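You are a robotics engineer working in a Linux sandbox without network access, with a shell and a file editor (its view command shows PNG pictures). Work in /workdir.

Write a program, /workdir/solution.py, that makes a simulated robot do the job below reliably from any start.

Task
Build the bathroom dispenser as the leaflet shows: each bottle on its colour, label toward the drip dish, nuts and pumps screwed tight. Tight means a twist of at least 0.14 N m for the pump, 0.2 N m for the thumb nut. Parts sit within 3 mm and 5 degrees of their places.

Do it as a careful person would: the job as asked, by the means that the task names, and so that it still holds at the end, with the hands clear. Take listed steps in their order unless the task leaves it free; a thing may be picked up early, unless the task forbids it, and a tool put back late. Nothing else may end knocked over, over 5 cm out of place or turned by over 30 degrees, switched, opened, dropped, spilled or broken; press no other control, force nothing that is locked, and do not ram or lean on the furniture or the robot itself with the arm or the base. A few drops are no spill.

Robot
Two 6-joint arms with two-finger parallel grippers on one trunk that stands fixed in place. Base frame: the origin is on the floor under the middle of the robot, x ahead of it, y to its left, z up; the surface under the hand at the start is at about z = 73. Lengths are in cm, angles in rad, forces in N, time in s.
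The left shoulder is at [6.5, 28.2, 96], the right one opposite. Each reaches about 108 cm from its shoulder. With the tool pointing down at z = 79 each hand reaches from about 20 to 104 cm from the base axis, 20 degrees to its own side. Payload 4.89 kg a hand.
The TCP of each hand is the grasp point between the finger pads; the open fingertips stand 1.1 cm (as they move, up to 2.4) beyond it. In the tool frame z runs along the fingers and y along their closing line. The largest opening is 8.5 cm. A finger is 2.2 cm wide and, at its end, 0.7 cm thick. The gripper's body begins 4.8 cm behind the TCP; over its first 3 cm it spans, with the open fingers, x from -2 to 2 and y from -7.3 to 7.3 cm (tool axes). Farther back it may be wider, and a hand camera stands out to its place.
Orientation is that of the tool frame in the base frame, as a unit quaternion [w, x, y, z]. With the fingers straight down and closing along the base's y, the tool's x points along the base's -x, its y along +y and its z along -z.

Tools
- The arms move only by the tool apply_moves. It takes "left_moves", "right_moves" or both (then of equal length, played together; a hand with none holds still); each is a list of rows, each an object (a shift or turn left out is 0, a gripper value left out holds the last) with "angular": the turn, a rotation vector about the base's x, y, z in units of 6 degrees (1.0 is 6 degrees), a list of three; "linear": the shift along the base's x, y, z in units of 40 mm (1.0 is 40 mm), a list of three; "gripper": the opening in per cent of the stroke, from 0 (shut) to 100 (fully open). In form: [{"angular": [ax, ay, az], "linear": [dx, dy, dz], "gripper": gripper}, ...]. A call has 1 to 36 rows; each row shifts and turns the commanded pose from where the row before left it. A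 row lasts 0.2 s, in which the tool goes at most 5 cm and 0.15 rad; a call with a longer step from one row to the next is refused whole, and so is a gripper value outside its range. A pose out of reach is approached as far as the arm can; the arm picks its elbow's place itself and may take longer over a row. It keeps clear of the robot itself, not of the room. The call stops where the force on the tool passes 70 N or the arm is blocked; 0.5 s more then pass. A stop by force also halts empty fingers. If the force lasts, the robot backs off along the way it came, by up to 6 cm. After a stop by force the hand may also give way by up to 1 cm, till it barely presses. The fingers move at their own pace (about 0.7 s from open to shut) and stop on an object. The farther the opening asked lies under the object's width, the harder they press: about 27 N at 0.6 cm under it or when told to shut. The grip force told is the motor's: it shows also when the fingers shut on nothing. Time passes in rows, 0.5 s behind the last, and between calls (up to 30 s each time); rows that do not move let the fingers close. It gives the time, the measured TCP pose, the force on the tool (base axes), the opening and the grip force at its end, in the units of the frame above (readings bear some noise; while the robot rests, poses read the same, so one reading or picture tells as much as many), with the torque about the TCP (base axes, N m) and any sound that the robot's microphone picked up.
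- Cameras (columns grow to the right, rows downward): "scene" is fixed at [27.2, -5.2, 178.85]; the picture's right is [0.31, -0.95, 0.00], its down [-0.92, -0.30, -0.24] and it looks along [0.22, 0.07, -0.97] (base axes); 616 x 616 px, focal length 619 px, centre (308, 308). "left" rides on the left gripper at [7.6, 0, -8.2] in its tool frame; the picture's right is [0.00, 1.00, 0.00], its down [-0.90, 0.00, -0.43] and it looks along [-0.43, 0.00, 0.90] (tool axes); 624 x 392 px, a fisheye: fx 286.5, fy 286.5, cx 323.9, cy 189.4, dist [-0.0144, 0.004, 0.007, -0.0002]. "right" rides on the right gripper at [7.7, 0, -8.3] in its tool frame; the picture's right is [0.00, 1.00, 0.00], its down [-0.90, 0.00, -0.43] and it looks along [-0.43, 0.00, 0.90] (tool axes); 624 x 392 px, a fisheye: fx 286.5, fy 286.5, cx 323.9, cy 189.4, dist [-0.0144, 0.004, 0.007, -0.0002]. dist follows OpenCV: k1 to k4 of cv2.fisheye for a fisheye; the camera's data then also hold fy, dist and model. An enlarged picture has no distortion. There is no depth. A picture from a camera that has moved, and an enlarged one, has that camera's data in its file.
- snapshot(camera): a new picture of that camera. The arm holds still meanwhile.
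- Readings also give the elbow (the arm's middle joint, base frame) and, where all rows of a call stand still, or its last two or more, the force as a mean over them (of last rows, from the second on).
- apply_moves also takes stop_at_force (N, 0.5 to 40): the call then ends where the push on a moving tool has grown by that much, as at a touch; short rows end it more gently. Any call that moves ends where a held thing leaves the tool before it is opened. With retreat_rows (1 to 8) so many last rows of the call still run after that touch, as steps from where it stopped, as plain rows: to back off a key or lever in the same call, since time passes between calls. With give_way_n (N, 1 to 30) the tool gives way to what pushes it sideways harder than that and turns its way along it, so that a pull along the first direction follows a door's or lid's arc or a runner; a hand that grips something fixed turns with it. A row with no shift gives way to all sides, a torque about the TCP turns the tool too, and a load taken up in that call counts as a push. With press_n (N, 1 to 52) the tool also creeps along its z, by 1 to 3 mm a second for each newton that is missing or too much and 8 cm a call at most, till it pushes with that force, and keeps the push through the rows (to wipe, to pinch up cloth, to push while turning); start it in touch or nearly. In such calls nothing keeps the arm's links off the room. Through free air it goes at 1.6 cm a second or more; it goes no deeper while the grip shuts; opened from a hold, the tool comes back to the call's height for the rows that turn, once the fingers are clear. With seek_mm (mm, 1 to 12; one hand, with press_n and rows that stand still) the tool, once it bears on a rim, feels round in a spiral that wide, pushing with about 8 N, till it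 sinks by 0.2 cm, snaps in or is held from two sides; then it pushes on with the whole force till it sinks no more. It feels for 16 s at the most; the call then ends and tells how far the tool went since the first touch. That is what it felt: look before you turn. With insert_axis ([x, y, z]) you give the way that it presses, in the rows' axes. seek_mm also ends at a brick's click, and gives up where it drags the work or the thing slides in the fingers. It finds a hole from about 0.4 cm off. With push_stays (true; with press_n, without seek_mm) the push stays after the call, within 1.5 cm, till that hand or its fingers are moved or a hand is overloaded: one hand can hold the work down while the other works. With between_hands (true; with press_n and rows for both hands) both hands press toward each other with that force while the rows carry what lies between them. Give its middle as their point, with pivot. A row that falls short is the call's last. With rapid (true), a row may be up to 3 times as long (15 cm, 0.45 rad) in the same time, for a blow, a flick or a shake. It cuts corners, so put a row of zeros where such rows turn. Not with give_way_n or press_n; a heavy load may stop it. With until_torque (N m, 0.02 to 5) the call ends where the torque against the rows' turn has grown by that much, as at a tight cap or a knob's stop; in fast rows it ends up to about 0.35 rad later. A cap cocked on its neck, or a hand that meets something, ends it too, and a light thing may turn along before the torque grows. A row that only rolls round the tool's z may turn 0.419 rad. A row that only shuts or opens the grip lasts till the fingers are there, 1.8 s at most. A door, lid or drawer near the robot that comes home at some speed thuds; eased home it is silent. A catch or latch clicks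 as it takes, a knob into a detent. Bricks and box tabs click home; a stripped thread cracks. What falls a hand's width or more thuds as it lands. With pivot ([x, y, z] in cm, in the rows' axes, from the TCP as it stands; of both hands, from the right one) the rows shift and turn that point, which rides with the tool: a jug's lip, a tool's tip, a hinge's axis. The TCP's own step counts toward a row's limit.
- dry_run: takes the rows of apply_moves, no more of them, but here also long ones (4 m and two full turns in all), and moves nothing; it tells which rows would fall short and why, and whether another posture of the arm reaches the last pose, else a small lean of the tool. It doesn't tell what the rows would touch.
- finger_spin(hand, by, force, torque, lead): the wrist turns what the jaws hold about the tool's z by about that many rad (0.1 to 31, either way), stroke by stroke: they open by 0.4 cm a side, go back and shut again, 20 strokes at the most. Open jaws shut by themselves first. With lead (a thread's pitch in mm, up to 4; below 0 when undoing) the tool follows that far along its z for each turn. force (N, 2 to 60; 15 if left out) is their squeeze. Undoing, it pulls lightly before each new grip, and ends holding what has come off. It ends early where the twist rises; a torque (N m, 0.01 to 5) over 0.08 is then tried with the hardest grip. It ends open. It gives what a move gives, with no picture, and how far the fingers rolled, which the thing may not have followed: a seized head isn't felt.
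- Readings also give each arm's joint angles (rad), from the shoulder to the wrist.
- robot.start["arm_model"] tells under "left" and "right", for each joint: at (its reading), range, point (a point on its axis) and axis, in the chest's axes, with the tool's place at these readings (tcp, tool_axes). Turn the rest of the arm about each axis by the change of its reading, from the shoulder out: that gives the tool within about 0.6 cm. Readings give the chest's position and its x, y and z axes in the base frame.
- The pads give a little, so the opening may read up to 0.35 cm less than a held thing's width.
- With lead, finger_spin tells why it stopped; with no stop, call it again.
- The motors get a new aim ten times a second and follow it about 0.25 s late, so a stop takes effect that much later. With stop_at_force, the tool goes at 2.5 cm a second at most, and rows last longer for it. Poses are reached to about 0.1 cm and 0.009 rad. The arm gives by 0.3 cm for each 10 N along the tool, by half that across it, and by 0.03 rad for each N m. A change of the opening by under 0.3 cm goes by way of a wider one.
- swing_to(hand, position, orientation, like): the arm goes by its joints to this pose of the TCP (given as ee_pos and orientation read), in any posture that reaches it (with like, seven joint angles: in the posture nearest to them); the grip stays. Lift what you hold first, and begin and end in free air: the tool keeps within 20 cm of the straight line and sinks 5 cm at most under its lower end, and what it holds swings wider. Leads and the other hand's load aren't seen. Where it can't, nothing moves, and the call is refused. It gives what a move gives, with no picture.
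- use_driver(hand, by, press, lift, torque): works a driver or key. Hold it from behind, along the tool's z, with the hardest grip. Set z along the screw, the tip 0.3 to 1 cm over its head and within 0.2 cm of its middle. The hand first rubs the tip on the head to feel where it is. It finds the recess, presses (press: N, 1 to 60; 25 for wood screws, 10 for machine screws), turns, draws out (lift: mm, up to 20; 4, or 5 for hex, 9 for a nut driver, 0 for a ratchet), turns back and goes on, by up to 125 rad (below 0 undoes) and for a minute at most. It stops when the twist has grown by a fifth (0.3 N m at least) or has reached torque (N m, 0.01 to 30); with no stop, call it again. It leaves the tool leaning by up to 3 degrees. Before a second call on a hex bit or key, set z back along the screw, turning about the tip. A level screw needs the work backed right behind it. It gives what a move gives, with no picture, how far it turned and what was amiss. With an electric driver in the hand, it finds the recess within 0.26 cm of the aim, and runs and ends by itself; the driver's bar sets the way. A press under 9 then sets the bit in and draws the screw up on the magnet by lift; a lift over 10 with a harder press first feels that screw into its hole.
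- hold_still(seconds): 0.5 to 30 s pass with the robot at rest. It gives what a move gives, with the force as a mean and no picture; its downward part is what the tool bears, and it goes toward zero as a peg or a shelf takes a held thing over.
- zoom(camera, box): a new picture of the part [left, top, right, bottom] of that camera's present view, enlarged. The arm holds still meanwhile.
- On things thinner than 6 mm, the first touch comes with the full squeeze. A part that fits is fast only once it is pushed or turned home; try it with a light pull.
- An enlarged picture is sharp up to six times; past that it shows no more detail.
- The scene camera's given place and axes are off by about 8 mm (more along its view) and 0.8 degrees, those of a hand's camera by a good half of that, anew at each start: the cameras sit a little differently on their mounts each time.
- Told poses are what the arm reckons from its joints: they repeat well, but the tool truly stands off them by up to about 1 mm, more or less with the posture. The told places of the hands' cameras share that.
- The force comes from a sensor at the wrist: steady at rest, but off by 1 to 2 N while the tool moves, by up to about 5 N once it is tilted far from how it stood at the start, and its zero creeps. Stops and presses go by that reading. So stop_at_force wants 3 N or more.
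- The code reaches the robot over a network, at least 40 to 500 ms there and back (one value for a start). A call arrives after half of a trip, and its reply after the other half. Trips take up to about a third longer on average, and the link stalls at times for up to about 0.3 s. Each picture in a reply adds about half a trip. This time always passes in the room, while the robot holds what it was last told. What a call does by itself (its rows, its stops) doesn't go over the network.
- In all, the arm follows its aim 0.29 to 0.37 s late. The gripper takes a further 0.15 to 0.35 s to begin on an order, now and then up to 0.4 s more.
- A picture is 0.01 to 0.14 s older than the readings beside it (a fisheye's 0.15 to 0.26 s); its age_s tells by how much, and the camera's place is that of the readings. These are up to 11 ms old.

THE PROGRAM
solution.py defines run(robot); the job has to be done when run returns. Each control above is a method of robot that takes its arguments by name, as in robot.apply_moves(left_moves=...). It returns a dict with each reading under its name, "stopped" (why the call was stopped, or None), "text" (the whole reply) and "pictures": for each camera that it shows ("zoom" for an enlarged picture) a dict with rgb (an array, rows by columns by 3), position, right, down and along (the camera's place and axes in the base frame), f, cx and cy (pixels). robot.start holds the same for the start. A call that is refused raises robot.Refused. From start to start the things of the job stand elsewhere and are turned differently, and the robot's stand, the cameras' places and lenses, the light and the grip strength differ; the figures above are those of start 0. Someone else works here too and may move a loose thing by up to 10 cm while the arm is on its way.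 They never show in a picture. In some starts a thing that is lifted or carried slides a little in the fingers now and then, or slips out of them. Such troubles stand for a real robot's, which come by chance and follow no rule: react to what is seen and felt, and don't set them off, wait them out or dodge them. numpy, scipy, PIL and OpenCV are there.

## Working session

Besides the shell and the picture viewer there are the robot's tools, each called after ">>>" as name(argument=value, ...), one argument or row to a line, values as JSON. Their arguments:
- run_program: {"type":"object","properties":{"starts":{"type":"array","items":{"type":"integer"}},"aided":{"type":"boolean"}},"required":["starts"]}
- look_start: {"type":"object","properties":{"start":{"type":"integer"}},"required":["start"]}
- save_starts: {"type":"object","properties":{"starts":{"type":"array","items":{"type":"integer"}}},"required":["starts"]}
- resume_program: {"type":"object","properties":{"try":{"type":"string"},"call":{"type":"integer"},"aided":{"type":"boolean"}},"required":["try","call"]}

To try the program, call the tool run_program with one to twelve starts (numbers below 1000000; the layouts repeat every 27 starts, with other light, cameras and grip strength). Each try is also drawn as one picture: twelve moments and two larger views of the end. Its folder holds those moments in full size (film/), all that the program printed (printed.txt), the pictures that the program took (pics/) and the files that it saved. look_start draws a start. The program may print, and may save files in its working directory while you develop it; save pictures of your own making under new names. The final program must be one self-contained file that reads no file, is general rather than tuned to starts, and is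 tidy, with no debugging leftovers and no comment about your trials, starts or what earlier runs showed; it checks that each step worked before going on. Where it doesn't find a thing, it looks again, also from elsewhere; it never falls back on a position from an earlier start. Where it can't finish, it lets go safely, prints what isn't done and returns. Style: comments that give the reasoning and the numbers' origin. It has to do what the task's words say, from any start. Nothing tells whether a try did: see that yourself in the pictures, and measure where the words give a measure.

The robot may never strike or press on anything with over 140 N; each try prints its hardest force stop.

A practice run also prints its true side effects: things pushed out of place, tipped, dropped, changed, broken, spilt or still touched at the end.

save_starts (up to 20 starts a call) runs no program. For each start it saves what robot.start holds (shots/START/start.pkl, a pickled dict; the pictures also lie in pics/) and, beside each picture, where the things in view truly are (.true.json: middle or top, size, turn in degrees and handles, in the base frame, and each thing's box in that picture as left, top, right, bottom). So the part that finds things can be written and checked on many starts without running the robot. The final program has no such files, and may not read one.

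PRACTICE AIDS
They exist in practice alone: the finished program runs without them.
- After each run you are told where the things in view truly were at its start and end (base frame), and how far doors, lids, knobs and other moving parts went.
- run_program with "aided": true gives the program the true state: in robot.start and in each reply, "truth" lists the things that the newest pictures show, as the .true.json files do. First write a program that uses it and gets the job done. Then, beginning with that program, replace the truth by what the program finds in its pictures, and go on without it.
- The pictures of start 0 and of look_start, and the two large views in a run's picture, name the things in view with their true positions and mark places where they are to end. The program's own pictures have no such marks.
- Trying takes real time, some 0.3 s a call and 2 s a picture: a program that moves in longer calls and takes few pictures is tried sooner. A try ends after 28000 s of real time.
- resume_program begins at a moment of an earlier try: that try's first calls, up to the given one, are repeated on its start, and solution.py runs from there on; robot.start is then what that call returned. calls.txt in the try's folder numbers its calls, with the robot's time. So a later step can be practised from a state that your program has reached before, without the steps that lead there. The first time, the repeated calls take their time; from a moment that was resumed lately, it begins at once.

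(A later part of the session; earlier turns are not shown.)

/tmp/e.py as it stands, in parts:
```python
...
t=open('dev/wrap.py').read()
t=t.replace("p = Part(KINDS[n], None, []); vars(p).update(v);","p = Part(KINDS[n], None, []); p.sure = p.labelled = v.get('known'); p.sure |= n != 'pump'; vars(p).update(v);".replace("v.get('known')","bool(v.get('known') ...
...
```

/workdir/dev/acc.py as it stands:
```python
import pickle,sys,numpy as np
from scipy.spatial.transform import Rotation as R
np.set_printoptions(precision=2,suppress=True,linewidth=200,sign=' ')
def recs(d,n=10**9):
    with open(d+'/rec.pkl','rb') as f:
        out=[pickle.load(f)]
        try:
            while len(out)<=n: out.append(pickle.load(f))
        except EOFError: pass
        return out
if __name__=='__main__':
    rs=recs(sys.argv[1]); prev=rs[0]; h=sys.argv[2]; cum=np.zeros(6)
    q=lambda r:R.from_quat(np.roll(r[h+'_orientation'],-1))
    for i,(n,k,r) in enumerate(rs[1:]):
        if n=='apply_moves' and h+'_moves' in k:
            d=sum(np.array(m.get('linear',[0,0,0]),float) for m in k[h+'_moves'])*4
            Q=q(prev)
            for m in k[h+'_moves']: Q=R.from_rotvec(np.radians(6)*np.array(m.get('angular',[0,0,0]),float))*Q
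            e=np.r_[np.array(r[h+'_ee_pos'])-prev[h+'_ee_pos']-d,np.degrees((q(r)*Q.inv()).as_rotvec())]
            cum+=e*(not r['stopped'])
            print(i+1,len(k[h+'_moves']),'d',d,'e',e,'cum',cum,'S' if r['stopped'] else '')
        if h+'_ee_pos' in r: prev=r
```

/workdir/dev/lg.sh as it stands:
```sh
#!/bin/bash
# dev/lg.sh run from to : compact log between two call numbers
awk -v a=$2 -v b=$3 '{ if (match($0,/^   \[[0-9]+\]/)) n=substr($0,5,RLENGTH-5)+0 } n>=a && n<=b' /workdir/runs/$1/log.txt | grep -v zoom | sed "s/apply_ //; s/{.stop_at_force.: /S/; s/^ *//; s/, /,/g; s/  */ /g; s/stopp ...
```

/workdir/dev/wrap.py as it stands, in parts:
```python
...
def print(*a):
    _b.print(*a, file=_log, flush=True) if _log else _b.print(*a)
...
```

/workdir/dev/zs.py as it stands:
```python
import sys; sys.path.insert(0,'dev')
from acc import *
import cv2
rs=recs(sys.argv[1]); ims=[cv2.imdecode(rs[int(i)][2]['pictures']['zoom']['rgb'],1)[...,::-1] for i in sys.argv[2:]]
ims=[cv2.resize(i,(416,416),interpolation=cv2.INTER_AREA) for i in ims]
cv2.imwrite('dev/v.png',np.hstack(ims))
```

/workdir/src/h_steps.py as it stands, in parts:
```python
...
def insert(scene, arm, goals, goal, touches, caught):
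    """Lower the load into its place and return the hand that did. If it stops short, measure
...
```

View /workdir/dev/v.png

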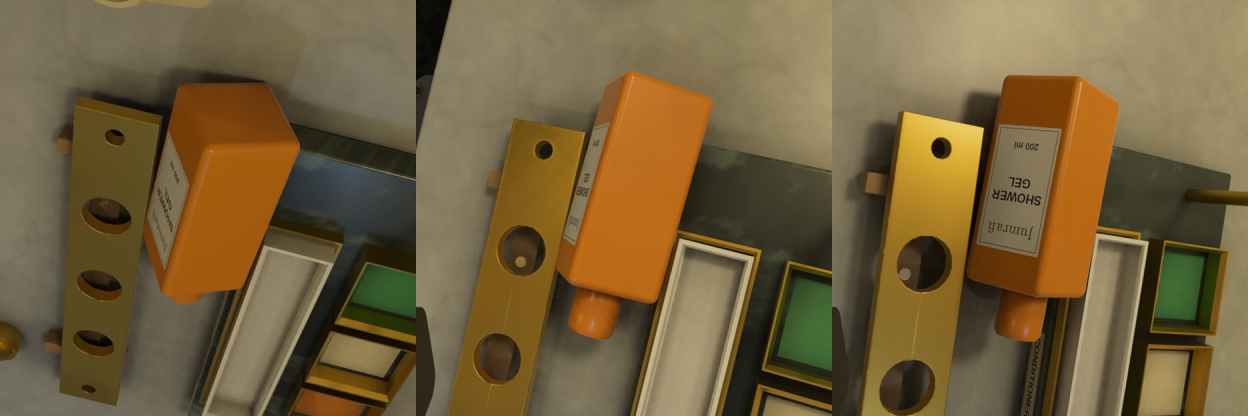

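```bash
cd /workdir && for k in dish bottle sleeve bar nut pump; do echo -n "$k: "; grep -h "The $k sits [0-9]" runs/02[45]*/log.txt | awk '{printf "%s/%s ", $4,$7}'; echo; done; dev/lg.sh 025_start4 312 391 130 | grep -v "fit BAR v3\|s0.[234]" | cut -c1-105 | head -90
```

```text
dish: 0.4/0.3 0.6/0.3 0.7/0.4 0.9/0.3 0.3/0.3 0.2/0.3 0.1/0.4 0.6/0.4 0.5/0.4 0.8/0.3 1.1/0.4 0.8/0.4 0.9/0.1 0.3/0.6 0.7/0.3 0.9/0.3 0.2/0.3 
bottle: 0.5/0.3 0.2/0.4 1.7/0.4 5.2/1.2 4.0/1.3 3.6/1.3 3.4/0.9 3.2/1.3 3.7/1.2 0.6/0.7 0.6/89.0 0.8/0.8 1.7/1.1 0.4/1.0 0.2/0.4 1.4/0.6 1.7/0.2 0.8/0.6 1.6/1.4 0.8/0.5 0.6/1.4 1.1/0.3 0.9/0.7 0.9/0.2 0.1/0.5 0.4/0.6 0.1/0.5 1.1/0.3 0.6/0.3 0.4/0.4 0.5/1.0 0.2/1.4 0.9/1.1 0.4/0.1 0.3/0.3 2.5/1.1 0.5/0.6 0.3/1.2 0.5/1.0 0.5/0.9 0.5/1.1 
sleeve: 0.4/0.4 0.3/0.3 0.7/0.2 0.9/0.2 0.9/0.2 0.7/0.2 0.7/0.3 0.4/0.1 0.5/0.2 0.5/0.3 0.7/0.2 0.3/0.5 0.8/0.2 0.5/0.1 0.1/0.1 0.5/0.4 1.9/0.2 0.5/0.2 0.7/0.2 0.3/0.3 
bar: 0.6/0.6 0.4/0.5 0.8/0.3 0.2/0.7 0.5/0.4 0.3/0.7 0.9/0.6 1.4/2.6 2.2/0.4 
nut: 0.1/0.0 0.1/0.1 0.0/0.1 1.2/0.1 0.2/0.0 0.4/0.1 0.2/0.0 0.1/0.0 0.1/0.0 0.1/0.1 0.4/0.0 0.4/0.0 1.0/0.0 0.7/0.0 
pump: 0.2/0.2 0.2/0.3 0.8/0.2 1.3/0.2 0.3/0.4 0.3/0.2 0.4/0.2 0.2/0.4 0.7/0.3 0.3/0.2 0.6/0.3 0.8/0.1 1.0/0.3 0.6/0.3 1.0/0.3 2.2/0.1 0.6/0.2 
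FOUND bar @312 [42.6 1.1 74.6] tilt 0>179 err 0.1 true tilt 0
[313] 790s l n21 p[47.5,31.23,110.47] F[0.4,-0.3,0.8] Tz-0.07 op8.53/0.0 
[314] 794s r n13 p[42.89,1.16,83.38] F[-0.1,-1.2,1.2] Tz0.03 op6.05/0.1 
fit BAR v1 s0.87 [42.64 1.12 74.14] yaw 0.6 tilt 0.9 d [-0. -0.02 -0.01] 0.1
[316] 795s r n3 p[42.76,1.2,80.0] F[0.3,0.5,0.4] Tz0.04 op6.05/0.1 
[317] 798s r n8 S7.0} p[42.73,1.07,76.48] F[0.2,-0.1,0.9] Tz0.04 op6.05/0.2 
[318] 800s r n1 p[42.71,1.07,76.47] F[-1.0,-0.5,0.7] Tz0.02 op4.21/29.9 
[319] 802s r n4 S25} p[42.78,1.11,77.96] F[0.0,-0.1,-1.3] Tz0.01 op4.21/29.6 
[320] 803s r n1 p[42.78,1.11,78.45] F[0.3,0.0,-2.3] Tz0.02 op4.21/30.0 
[321] 807s r n17 p[58.64,0.89,91.83] F[0.1,0.2,-1.6] Tz0.03 op4.21/29.7 
fit None v1 s0.69 [-0.05 0.05 -0.17] yaw -0.0 tilt 0.0 d [-0.05 0.05 -0.17] 0.0
fit None v2 s0.74 [58.64 0.8 92.01] yaw -89.8 tilt 179.8 d [ 0.05 -0.05 0.2 ] 0.5
[324] 810s r n3 p[58.66,1.03,91.63] F[-0.2,-0.2,-1.7] Tz-0.01 op4.21/30.2 
[325] 813s r n17 S7.0} p[58.66,0.99,88.2] F[0.0,-0.1,-0.8] Tz-0.01 op4.21/29.7 STOP15
[326] 815s r n5 S20.0} p[58.67,1.01,88.19] F[-3.4,-3.2,16.0] Tz0.03 op4.21/29.3 
The bar did not go home (0.6 cm short); lifting it to try again.
[327] 817s r n4 p[58.57,1.0,90.84] F[0.6,-0.1,-1.6] Tz0.02 op4.21/29.3 
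[328] 818s r n3 p[58.64,1.06,91.6] F[-0.3,-0.3,-1.8] Tz0.0 op4.21/29.8 
fit None v1 s0.70 [-0.06 0.05 -0.16] yaw -0.0 tilt 0.0 d [-0.06 0.05 -0.16] 0.0
fit None v2 s0.75 [58.61 0.98 91.57] yaw -89.2 tilt 177.4 d [ 0.02 -0.04 -0.01] 2.0
[331] 821s r n3 p[58.65,0.98,91.6] F[-0.6,0.3,-1.1] Tz0.03 op4.21/29.0 
[332] 824s r n15 S7.0} p[58.59,1.01,87.78] F[1.0,-0.2,0.9] Tz0.03 op4.21/29.7 STOP15
[333] 826s r n1 p[58.56,1.06,87.78] F[0.3,-0.3,1.4] Tz0.02 op5.16/0.1 
[334] 828s r n7 p[58.65,1.2,94.74] F[-0.2,0.0,0.3] Tz-0.01 op5.16/0.0 
fit None v1 s0.60 [-0.02 0.02 -0.04] yaw -0.0 tilt 0.0 d [-0.02 0.02 -0.04] 0.0
fit BAR v2 s0.67 [58.58 1.08 85.8 ] yaw -0.1 tilt 0.6 d [-0.03 0.09 0.31] 0.6
fit BAR v2 s0.67 [58.58 1.08 85.8 ] yaw -0.1 tilt 0.6 d [-0.03 0.08 0.31] 0.6
fit BAR v2 s0.67 [58.57 1.36 85.8 ] yaw 0.1 tilt 1.5 d [-0.05 0.37 0.31] 1.5
The bar sits 0.9 mm and 0.6 degrees off its place.
! Trying again,since the bar does not sit right.
[337] 833s r n12 p[47.65,-29.22,110.54] F[-0.2,-0.8,-0.4] Tz0.04 op8.53/0.1 
[338] 836s l n11 p[55.56,1.85,113.43] F[-0.6,-0.6,-0.7] Tz-0.02 op8.53/0.0 
[340] 839s l n9 p[46.18,-1.92,100.93] F[-2.7,-0.5,-0.6] Tz-0.15 op8.53/0.0 
[342] 842s l n8 p[53.82,-8.43,102.52] F[-2.0,-0.8,-2.0] Tz-0.19 op8.53/0.0 
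FOUND bar @343 [58.5 1.1 85.8] tilt 1>1 err 0.1 true tilt 0
[344] 848s l n16 p[47.49,31.22,110.53] F[0.8,0.1,0.9] Tz-0.09 op8.53/0.0 
[345] 852s r n12 p[58.67,1.06,94.72] F[0.7,-0.1,0.3] Tz0.03 op6.05/0.0 
fit PUMP v1 s0.68 [69.53 -4.13 74.84] yaw 2.9 tilt 98.2 d [-0.01 0.02 -0.04] 1.4
fit PUMP v1 s0.68 [69.53 -4.13 74.84] yaw 2.9 tilt 98.2 d [-0.01 0.02 -0.04] 1.4
fit NUT v1 s0.67 [66.52 13.76 73.01] yaw -1.1 tilt 0.0 d [-0.01 -0.03 -0.01] 0.0
fit NUT v1 s0.67 [66.52 13.76 73.01] yaw -1.1 tilt 0.0 d [-0.01 -0.03 -0.01] 0.0
fit BAR v1 s0.86 [58.53 0.97 85.42] yaw 0.1 tilt 0.7 d [-0.01 -0.09 0.02] 0.2
[347] 854s r n3 p[58.65,1.05,91.18] F[0.1,-0.1,1.7] Tz0.03 op6.05/0.1 
[348] 856s r n8 S7.0} p[58.57,1.0,87.74] F[0.1,-0.4,0.3] Tz0.04 op6.05/0.0 
[349] 858s r n1 p[58.57,1.01,87.73] F[-0.1,-0.6,0.9] Tz0.04 op4.21/29.6 
[350] 860s r n4 S25} p[58.58,0.99,89.29] F[0.4,0.3,-1.6] Tz0.0 op4.21/29.8 
[351] 861s r n2 p[58.57,1.01,91.81] F[0.4,0.8,-1.3] Tz0.0 op4.21/29.9 
[352] 863s r n3 p[58.64,1.04,91.82] F[0.5,0.3,-1.3] Tz0.01 op4.21/29.3 
fit None v1 s0.68 [-0.05 0.03 -0.16] yaw -0.0 tilt 0.0 d [-0.05 0.03 -0.16] 0.0
fit None v2 s0.74 [58.66 1. 92.03] yaw -89.8 tilt 179.6 d [ 0.07 -0.01 0.23] 0.3
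[355] 865s r n3 p[58.63,1.04,91.55] F[-0.3,-0.6,-1.2] Tz0.04 op4.21/30.1 
[356] 869s r n15 S7.0} p[58.58,1.06,87.75] F[-0.3,-0.2,-1.4] Tz0.01 op4.21/30.2 STOP15
[357] 871s r n1 p[58.59,1.06,87.77] F[-0.8,-0.2,0.9] Tz0.0 op5.16/0.0 
[358] 873s r n7 p[58.54,1.02,94.71] F[-0.3,0.4,0.5] Tz0.0 op5.16/0.0 
fit None v1 s0.59 [-0.01 0.03 -0.05] yaw -0.0 tilt 0.0 d [-0.01 0.03 -0.05] 0.0
fit BAR v2 s0.60 [58.61 1.1 85.74] yaw -0.1 tilt 0.4 d [-0. 0.11 0.25] 0.4
fit BAR v2 s0.61 [58.62 1.11 85.77] yaw 0.0 tilt 0.5 d [0.01 0.12 0.28] 0.5
fit BAR v2 s0.67 [58.58 1.13 85.82] yaw -0.1 tilt 2.6 d [-0.03 0.14 0.33] 2.6
The bar sits 1.4 mm and 2.6 degrees off its place.
! Trying again,since the bar does not sit right.
[361] 878s r n12 p[47.59,-29.27,110.61] F[0.1,-0.8,-0.2] Tz0.07 op8.53/0.1 
[362] 881s l n11 p[55.61,1.95,113.39] F[-0.5,-0.3,0.0] Tz-0.02 op8.53/0.1 
[364] 884s l n9 p[40.5,-1.9,106.62] F[-2.5,-0.5,-0.6] Tz-0.13 op8.53/0.1 
[366] 887s l n8 p[53.8,-8.37,102.64] F[-2.3,-0.8,-2.1] Tz-0.22 op8.53/0.1 
FOUND bar @367 [58.6 1.1 85.8] tilt 3>179 err 0.2 true tilt 0
[368] 893s l n15 p[47.41,31.21,110.53] F[0.5,-0.3,1.0] Tz-0.07 op8.53/0.0 
[369] 896s r n12 p[58.74,1.19,94.65] F[-0.1,0.1,1.3] Tz0.04 op6.05/0.0 
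fit PUMP v1 s0.69 [69.54 -4.13 74.84] yaw 2.8 tilt 98.0 d [ 0.01 -0. -0.04] 1.1
fit PUMP v1 s0.69 [69.54 -4.13 74.84] yaw 2.8 tilt 98.0 d [ 0.01 -0. -0.04] 1.1
fit NUT v1 s0.73 [66.52 13.77 73.02] yaw -1.1 tilt 0.0 d [0. 0.01 0. ] 0.0
fit BAR v1 s0.85 [58.56 1.02 85.45] yaw -179.9 tilt 0.6 d [-0.01 -0.1 0.06] 0.2
[371] 898s r n3 p[58.59,1.08,91.21] F[0.2,-0.4,0.3] Tz0.04 op6.05/0.1 
[372] 901s r n8 S7.0} p[58.75,1.07,87.71] F[0.8,0.8,1.5] Tz0.02 op6.05/0.1 
[373] 903s r n1 p[58.74,1.07,87.7] F[0.1,0.4,1.6] Tz0.04 op4.21/29.5 
[374] 905s r n4 S25} p[58.72,1.04,89.26] F[0.3,-0.5,-1.4] Tz0.0 op4.21/30.2 
[375] 906s r n2 p[58.7,1.05,91.72] F[-0.3,0.3,-1.0] Tz0.01 op4.21/29.2 
[376] 907s r n3 p[58.69,1.03,91.78] F[0.5,0.8,-1.2] Tz0.02 op4.21/29.7 
fit None v1 s0.68 [-0.03 0.04 -0.17] yaw -0.0 tilt 0.0 d [-0.03 0.04 -0.17] 0.0
fit None v2 s0.73 [58.69 1.02 92.02] yaw -89.7 tilt 180.0 d [0.05 0.03 0.25] 0.3
[379] 910s r n3 p[58.7,1.03,91.63] F[0.5,0.1,-1.4] Tz0.03 op4.21/29.8 
[380] 914s r n17 S7.0} p[58.57,1.05,88.14] F[0.0,-0.2,-0.3] Tz0.03 op4.21/29.5 STOP15
[381] 916s r n5 S20.0} p[58.58,1.03,88.07] F[0.4,0.8,3.1] Tz-0.04 op4.21/29.7 
The bar did not go home (0.5 cm short); lifting it to try again.
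[382] 917s r n4 p[58.55,0.99,90.81] F[-0.1,0.0,-1.5] Tz0.02 op4.21/30.1 
[383] 919s r n3 p[58.66,1.04,91.65] F[0.2,0.1,-1.0] Tz0.01 op4.21/29.4 
fit None v1 s0.68 [-0.07 0.03 -0.14] yaw -0.0 tilt 0.0 d [-0.07 0.03 -0.14] 0.0
fit None v2 s0.89 [58.58 0.98 91.64] yaw -89.3 tilt 178.9 d [-0.03 -0.02 0.01] 0.7
[386] 921s r n3 p[58.63,1.04,91.48] F[-0.2,-0.2,-1.0] Tz0.03 op4.21/29.5 
[387] 925s r n15 S7.0} p[58.63,1.02,87.65] F[0.4,-0.6,-1.4] Tz0.04 op4.21/29.5 STOP15
[388] 927s r n1 p[58.62,1.02,87.66] F[-0.2,-0.4,0.8] Tz0.04 op5.16/0.0 
```

```bash
cd /workdir && grep -h "^   \[\(325\|326\|380\|381\)\]" runs/025_start4/log.txt | cut -c1-420; python3 - <<'EOF'
import sys; sys.path.insert(0,'dev')
from acc import *
rs=recs('runs/025_start4',392)
for i in (322,325,326,329,332,380,381,387,388,389):
    print(i,[(t['centre'],t.get('tilt'),t['yaw'],t.get('foot_top_z')) for t in rs[i][2].get('truth',[]) if 'bar' in t['name']])
print(rs[381][1]); print([(t['name'],t['centre'],t['yaw']) for t in rs[378][2]['truth'] if 'bottle' in t['name'] or 'sleeve' in t['name']])
EOF
python3 dev/zs.py runs/025_start4 377 378 336; dev/lg.sh 025_start17 70 113 130 | grep -v "fit DISH v3\|s0.[234]" | cut -c1-105 | grep "DISH\|v2\|S[27]\|short"
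```

```text
   [325] 813s/1394r apply_ r n17 {'stop_at_force': 7.0} p[58.66, 0.99, 88.2] F[0.0, -0.1, -0.8] Tz-0.01 op4.21/29.7 stopped in row 15 (right hand): the force on the tool changed by as much as was asked; the commanded pose now lies on the row's line, as far along as the tool got stopped in row 15 (right hand): the force on the tool changed by as much as was asked; the commanded pose now lies on the row's line, as far 
   [326] 815s/1398r apply_ r n5 {'stop_at_force': 20.0} p[58.67, 1.01, 88.19] F[-3.4, -3.2, 16.0] Tz0.03 op4.21/29.3 
   [380] 914s/1558r apply_ r n17 {'stop_at_force': 7.0} p[58.57, 1.05, 88.14] F[0.0, -0.2, -0.3] Tz0.03 op4.21/29.5 stopped in row 15 (right hand): the force on the tool changed by as much as was asked; the commanded pose now lies on the row's line, as far along as the tool got stopped in row 15 (right hand): the force on the tool changed by as much as was asked; the commanded pose now lies on the row's line, as far 
   [381] 916s/1562r apply_ r n5 {'stop_at_force': 20.0} p[58.58, 1.03, 88.07] F[0.4, 0.8, 3.1] Tz-0.04 op4.21/29.7 
322 [([58.6, 0.9, 90.0], 1, -90.0, [89.5, 90.4])]
325 [([58.6, 1.1, 86.3], 2, -90.0, [85.5, 87.2])]
326 [([58.6, 1.1, 86.3], 2, -90.0, [85.5, 87.2])]
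329 [([58.6, 1.1, 89.7], 2, -90.0, [88.9, 90.6])]
332 [([58.6, 1.0, 85.9], 0, -90.0, [85.5, 86.3])]
380 [([58.5, 1.0, 86.4], 2, -90.0, [85.6, 87.1])]
381 [([58.6, 1.0, 86.3], 2, -90.0, [85.5, 87.1])]
387 [([58.6, 1.0, 85.9], 1, -90.0, [85.5, 86.4])]
388 [([58.6, 1.0, 85.9], 0, -90.0, [85.5, 86.3])]
389 [([58.6, 1.0, 85.9], 0, -90.0, [85.5, 86.3])]
{'right_moves': [{'linear': [0.0, 0.0, -0.039563568375434954], 'angular': [0.0, 0.0, 0.0]}, {'linear': [0.0, 0.0, -0.0395635683754314], 'angular': [0.0, 0.0, 0.0]}, {'linear': [0.0, 0.0, -0.039563568375434954], 'angular': [0.0, 0.0, 0.0]}, {'linear': [0.0, 0.0, -0.0395635683754314], 'angular': [0.0, 0.0, 0.0]}, {'linear': [0.0, 0.0, -0.039563568375434954], 'angular': [0.0, 0.0, 0.0]}], 'stop_at_force': 20.0}
[('shampoo bottle', [58.6, 7.0, 81.4], -90.0), ('conditioner bottle', [58.6, 1.1, 81.4], -90.0), ('shower gel bottle', [58.6, -5.0, 81.4], -90.0), ('teak sleeve', [58.6, -10.6, 80.2], 28.0), ('teak sleeve', [58.7, 12.6, 80.2], 117.0)]
fit DISH v1 s0.77 [69.23 7.5 75.61] yaw 11.9 tilt 14.8 d [ 0.02 -0. 0.03] 0.0
[74] 170s l n8 S7.0} p[68.85,9.66,78.28] F[-0.1,0.2,0.6] Tz0.03 op5.38/0.0 
[76] 174s l n4 S25} p[68.93,9.64,79.79] F[0.2,-0.3,-1.3] Tz-0.01 op3.59/39.5 
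fit None v2 s0.74 [67.39 -5.58 80.94] yaw 90.0 tilt 179.4 d [-0.01 0.01 -0.07] 0.6
[83] 190s l n13 S7.0} p[67.53,-5.6,78.73] F[0.4,1.9,0.9] Tz-0.01 op3.59/39.6 STOP11
The dish did not go home (0.6 cm short); lifting it to try again.
fit None v2 s0.75 [67.4 -5.68 81.12] yaw 89.8 tilt 179.7 d [-0.02 -0. 0.02] 0.2
[89] 197s l n13 S7.0} p[67.45,-5.57,78.67] F[0.7,2.6,0.7] Tz0.0 op3.59/39.5 STOP12
[90] 199s l n4 S20.0} p[67.49,-5.52,78.48] F[0.5,5.3,10.8] Tz-0.11 op3.59/40.0 
The dish did not go home (0.3 cm short); lifting it to try again.
fit None v2 s0.73 [67.5 -5.62 81.08] yaw 90.1 tilt 179.0 d [-0.01 0.03 -0. ] 0.7
[96] 206s l n13 S7.0} p[67.58,-5.63,78.69] F[0.3,1.2,0.2] Tz0.04 op3.59/39.7 STOP11
[97] 208s l n5 S20.0} p[67.59,-5.62,78.64] F[-3.6,7.4,14.1] Tz0.02 op3.59/40.1 
The dish did not go home (0.5 cm short); lifting it to try again.
fit None v2 s0.73 [67.54 -5.62 81.09] yaw 90.0 tilt 179.4 d [0.01 0.02 0.02] 0.4
[103] 215s l n13 S7.0} p[67.36,-5.82,78.83] F[-0.2,-0.5,-0.4] Tz0.0 op3.59/39.7 STOP11
The dish did not go home (0.7 cm short); lifting it to try again.
fit None v2 s0.76 [67.46 -5.66 81.09] yaw 90.3 tilt 179.2 d [ 0.02 0.02 -0.03] 0.3
[109] 223s l n13 S7.0} p[67.47,-5.51,78.47] F[0.0,1.6,0.4] Tz-0.01 op3.59/40.4 STOP12
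fit DISH v2 s0.75 [67.46 -4.22 74.96] yaw -180.0 tilt 0.1 d [ 0. -0.09 0.06] 0.1
```

View /workdir/dev/v.png

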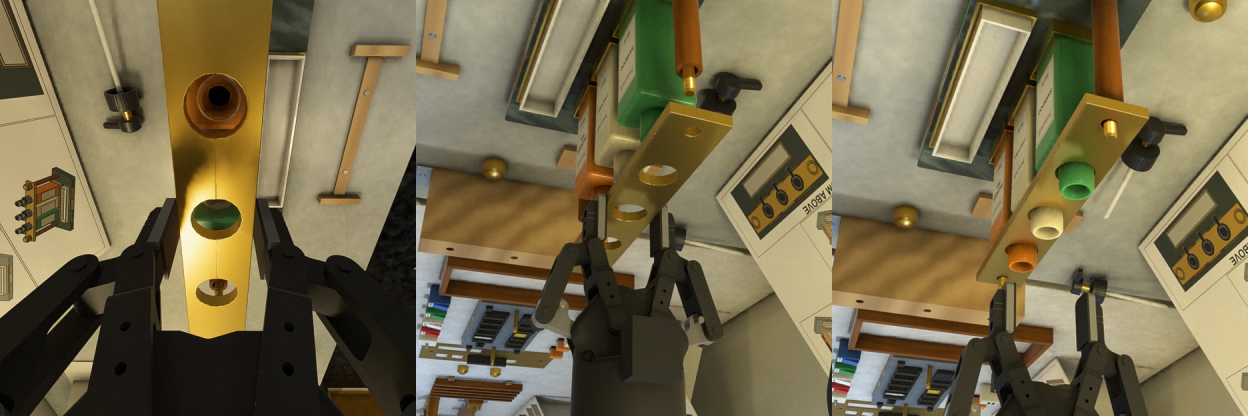

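```bash
cd /workdir && dev/lg.sh 025_start7 82 90 130 | grep -v "v3" | cut -c1-125;  dev/lg.sh 025_start21 72 80 130 | grep -v "v3" | cut -c1-125; python3 dev/zs.py runs/025_start7 82 84;  cp dev/v.png /tmp/a.png; python3 dev/zs.py runs/025_start21 74; python3 -c "
import cv2,numpy as np; cv2.imwrite('dev/v.png',np.hstack([cv2.imread('/tmp/a.png'),cv2.imread('dev/v.png')]))"
```

```text
FOUND dish @82 [79.9 29.6 73.9] tilt 5>1 err 0.1 true tilt 0
[83] 219s l n17 p[79.65,29.68,83.12] F[-0.1,0.4,0.2] Tz-0.01 op5.44/0.0 
fit DISH v1 s0.77 [79.92 29.54 72.99] yaw -15.5 tilt 1.3 d [ 0. -0.01 -0.04] 0.0
[85] 221s l n3 p[79.78,29.67,79.75] F[-0.2,0.6,-0.3] Tz-0.02 op5.44/0.0 
[86] 224s l n8 S7.0} p[79.9,29.67,76.75] F[-1.3,0.0,1.6] Tz-0.02 op5.44/0.0 STOP8
[87] 225s l n1 p[79.84,29.68,76.74] F[0.6,-0.9,2.1] Tz-0.02 op5.48/0.7 
[88] 226s l n5 p[79.66,29.74,83.72] F[-0.3,0.1,-0.4] Tz-0.02 op5.44/0.1 
! Trying again,since the fingers missed the dish.
[89] 231s l n19 p[53.04,22.28,103.04] F[-0.2,0.4,0.4] Tz-0.03 op8.53/0.1 
FOUND dish @72 [51.1 25.3 75.1] tilt 7>7 err 0.2 true tilt 8
[73] 186s l n27 p[50.25,26.23,84.8] F[-0.8,0.4,0.4] Tz0.04 op5.45/0.1 
fit BAR v1 s0.91 [47.05 5.98 74.13] yaw 0.1 tilt 0.0 d [ 0.01 -0.06 0.01] 0.1
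fit NUT v1 s0.64 [71.3 6.93 73.01] yaw -1.9 tilt 0.0 d [-0.02 -0. -0.02] 0.0
fit NUT v1 s0.64 [71.3 6.93 73.01] yaw -1.9 tilt 0.0 d [-0.02 -0. -0.02] 0.0
fit DISH v1 s0.71 [51.14 25.2 74.17] yaw 36.1 tilt 7.5 d [-0.07 0.01 -0. ] 0.0
[75] 188s l n3 p[50.51,25.91,81.42] F[0.0,0.6,-0.3] Tz0.01 op5.45/0.1 
[76] 190s l n8 S7.0} p[50.89,25.56,77.93] F[-0.3,0.5,0.6] Tz-0.01 op5.45/0.1 
[77] 192s l n1 p[50.85,25.58,77.86] F[0.3,0.3,-0.2] Tz0.0 op0.32/32.3 
[78] 194s l n1 p[50.85,25.58,77.87] F[0.1,0.4,-0.1] Tz-0.01 op5.45/0.1 
[79] 196s l n5 p[50.32,26.22,84.87] F[-0.5,0.3,-0.9] Tz0.0 op5.45/0.0 
! Trying again,since the fingers missed the dish.
[80] 198s l n8 p[47.5,17.1,103.0] F[-0.6,0.5,0.0] Tz-0.01 op8.53/0.1 
```

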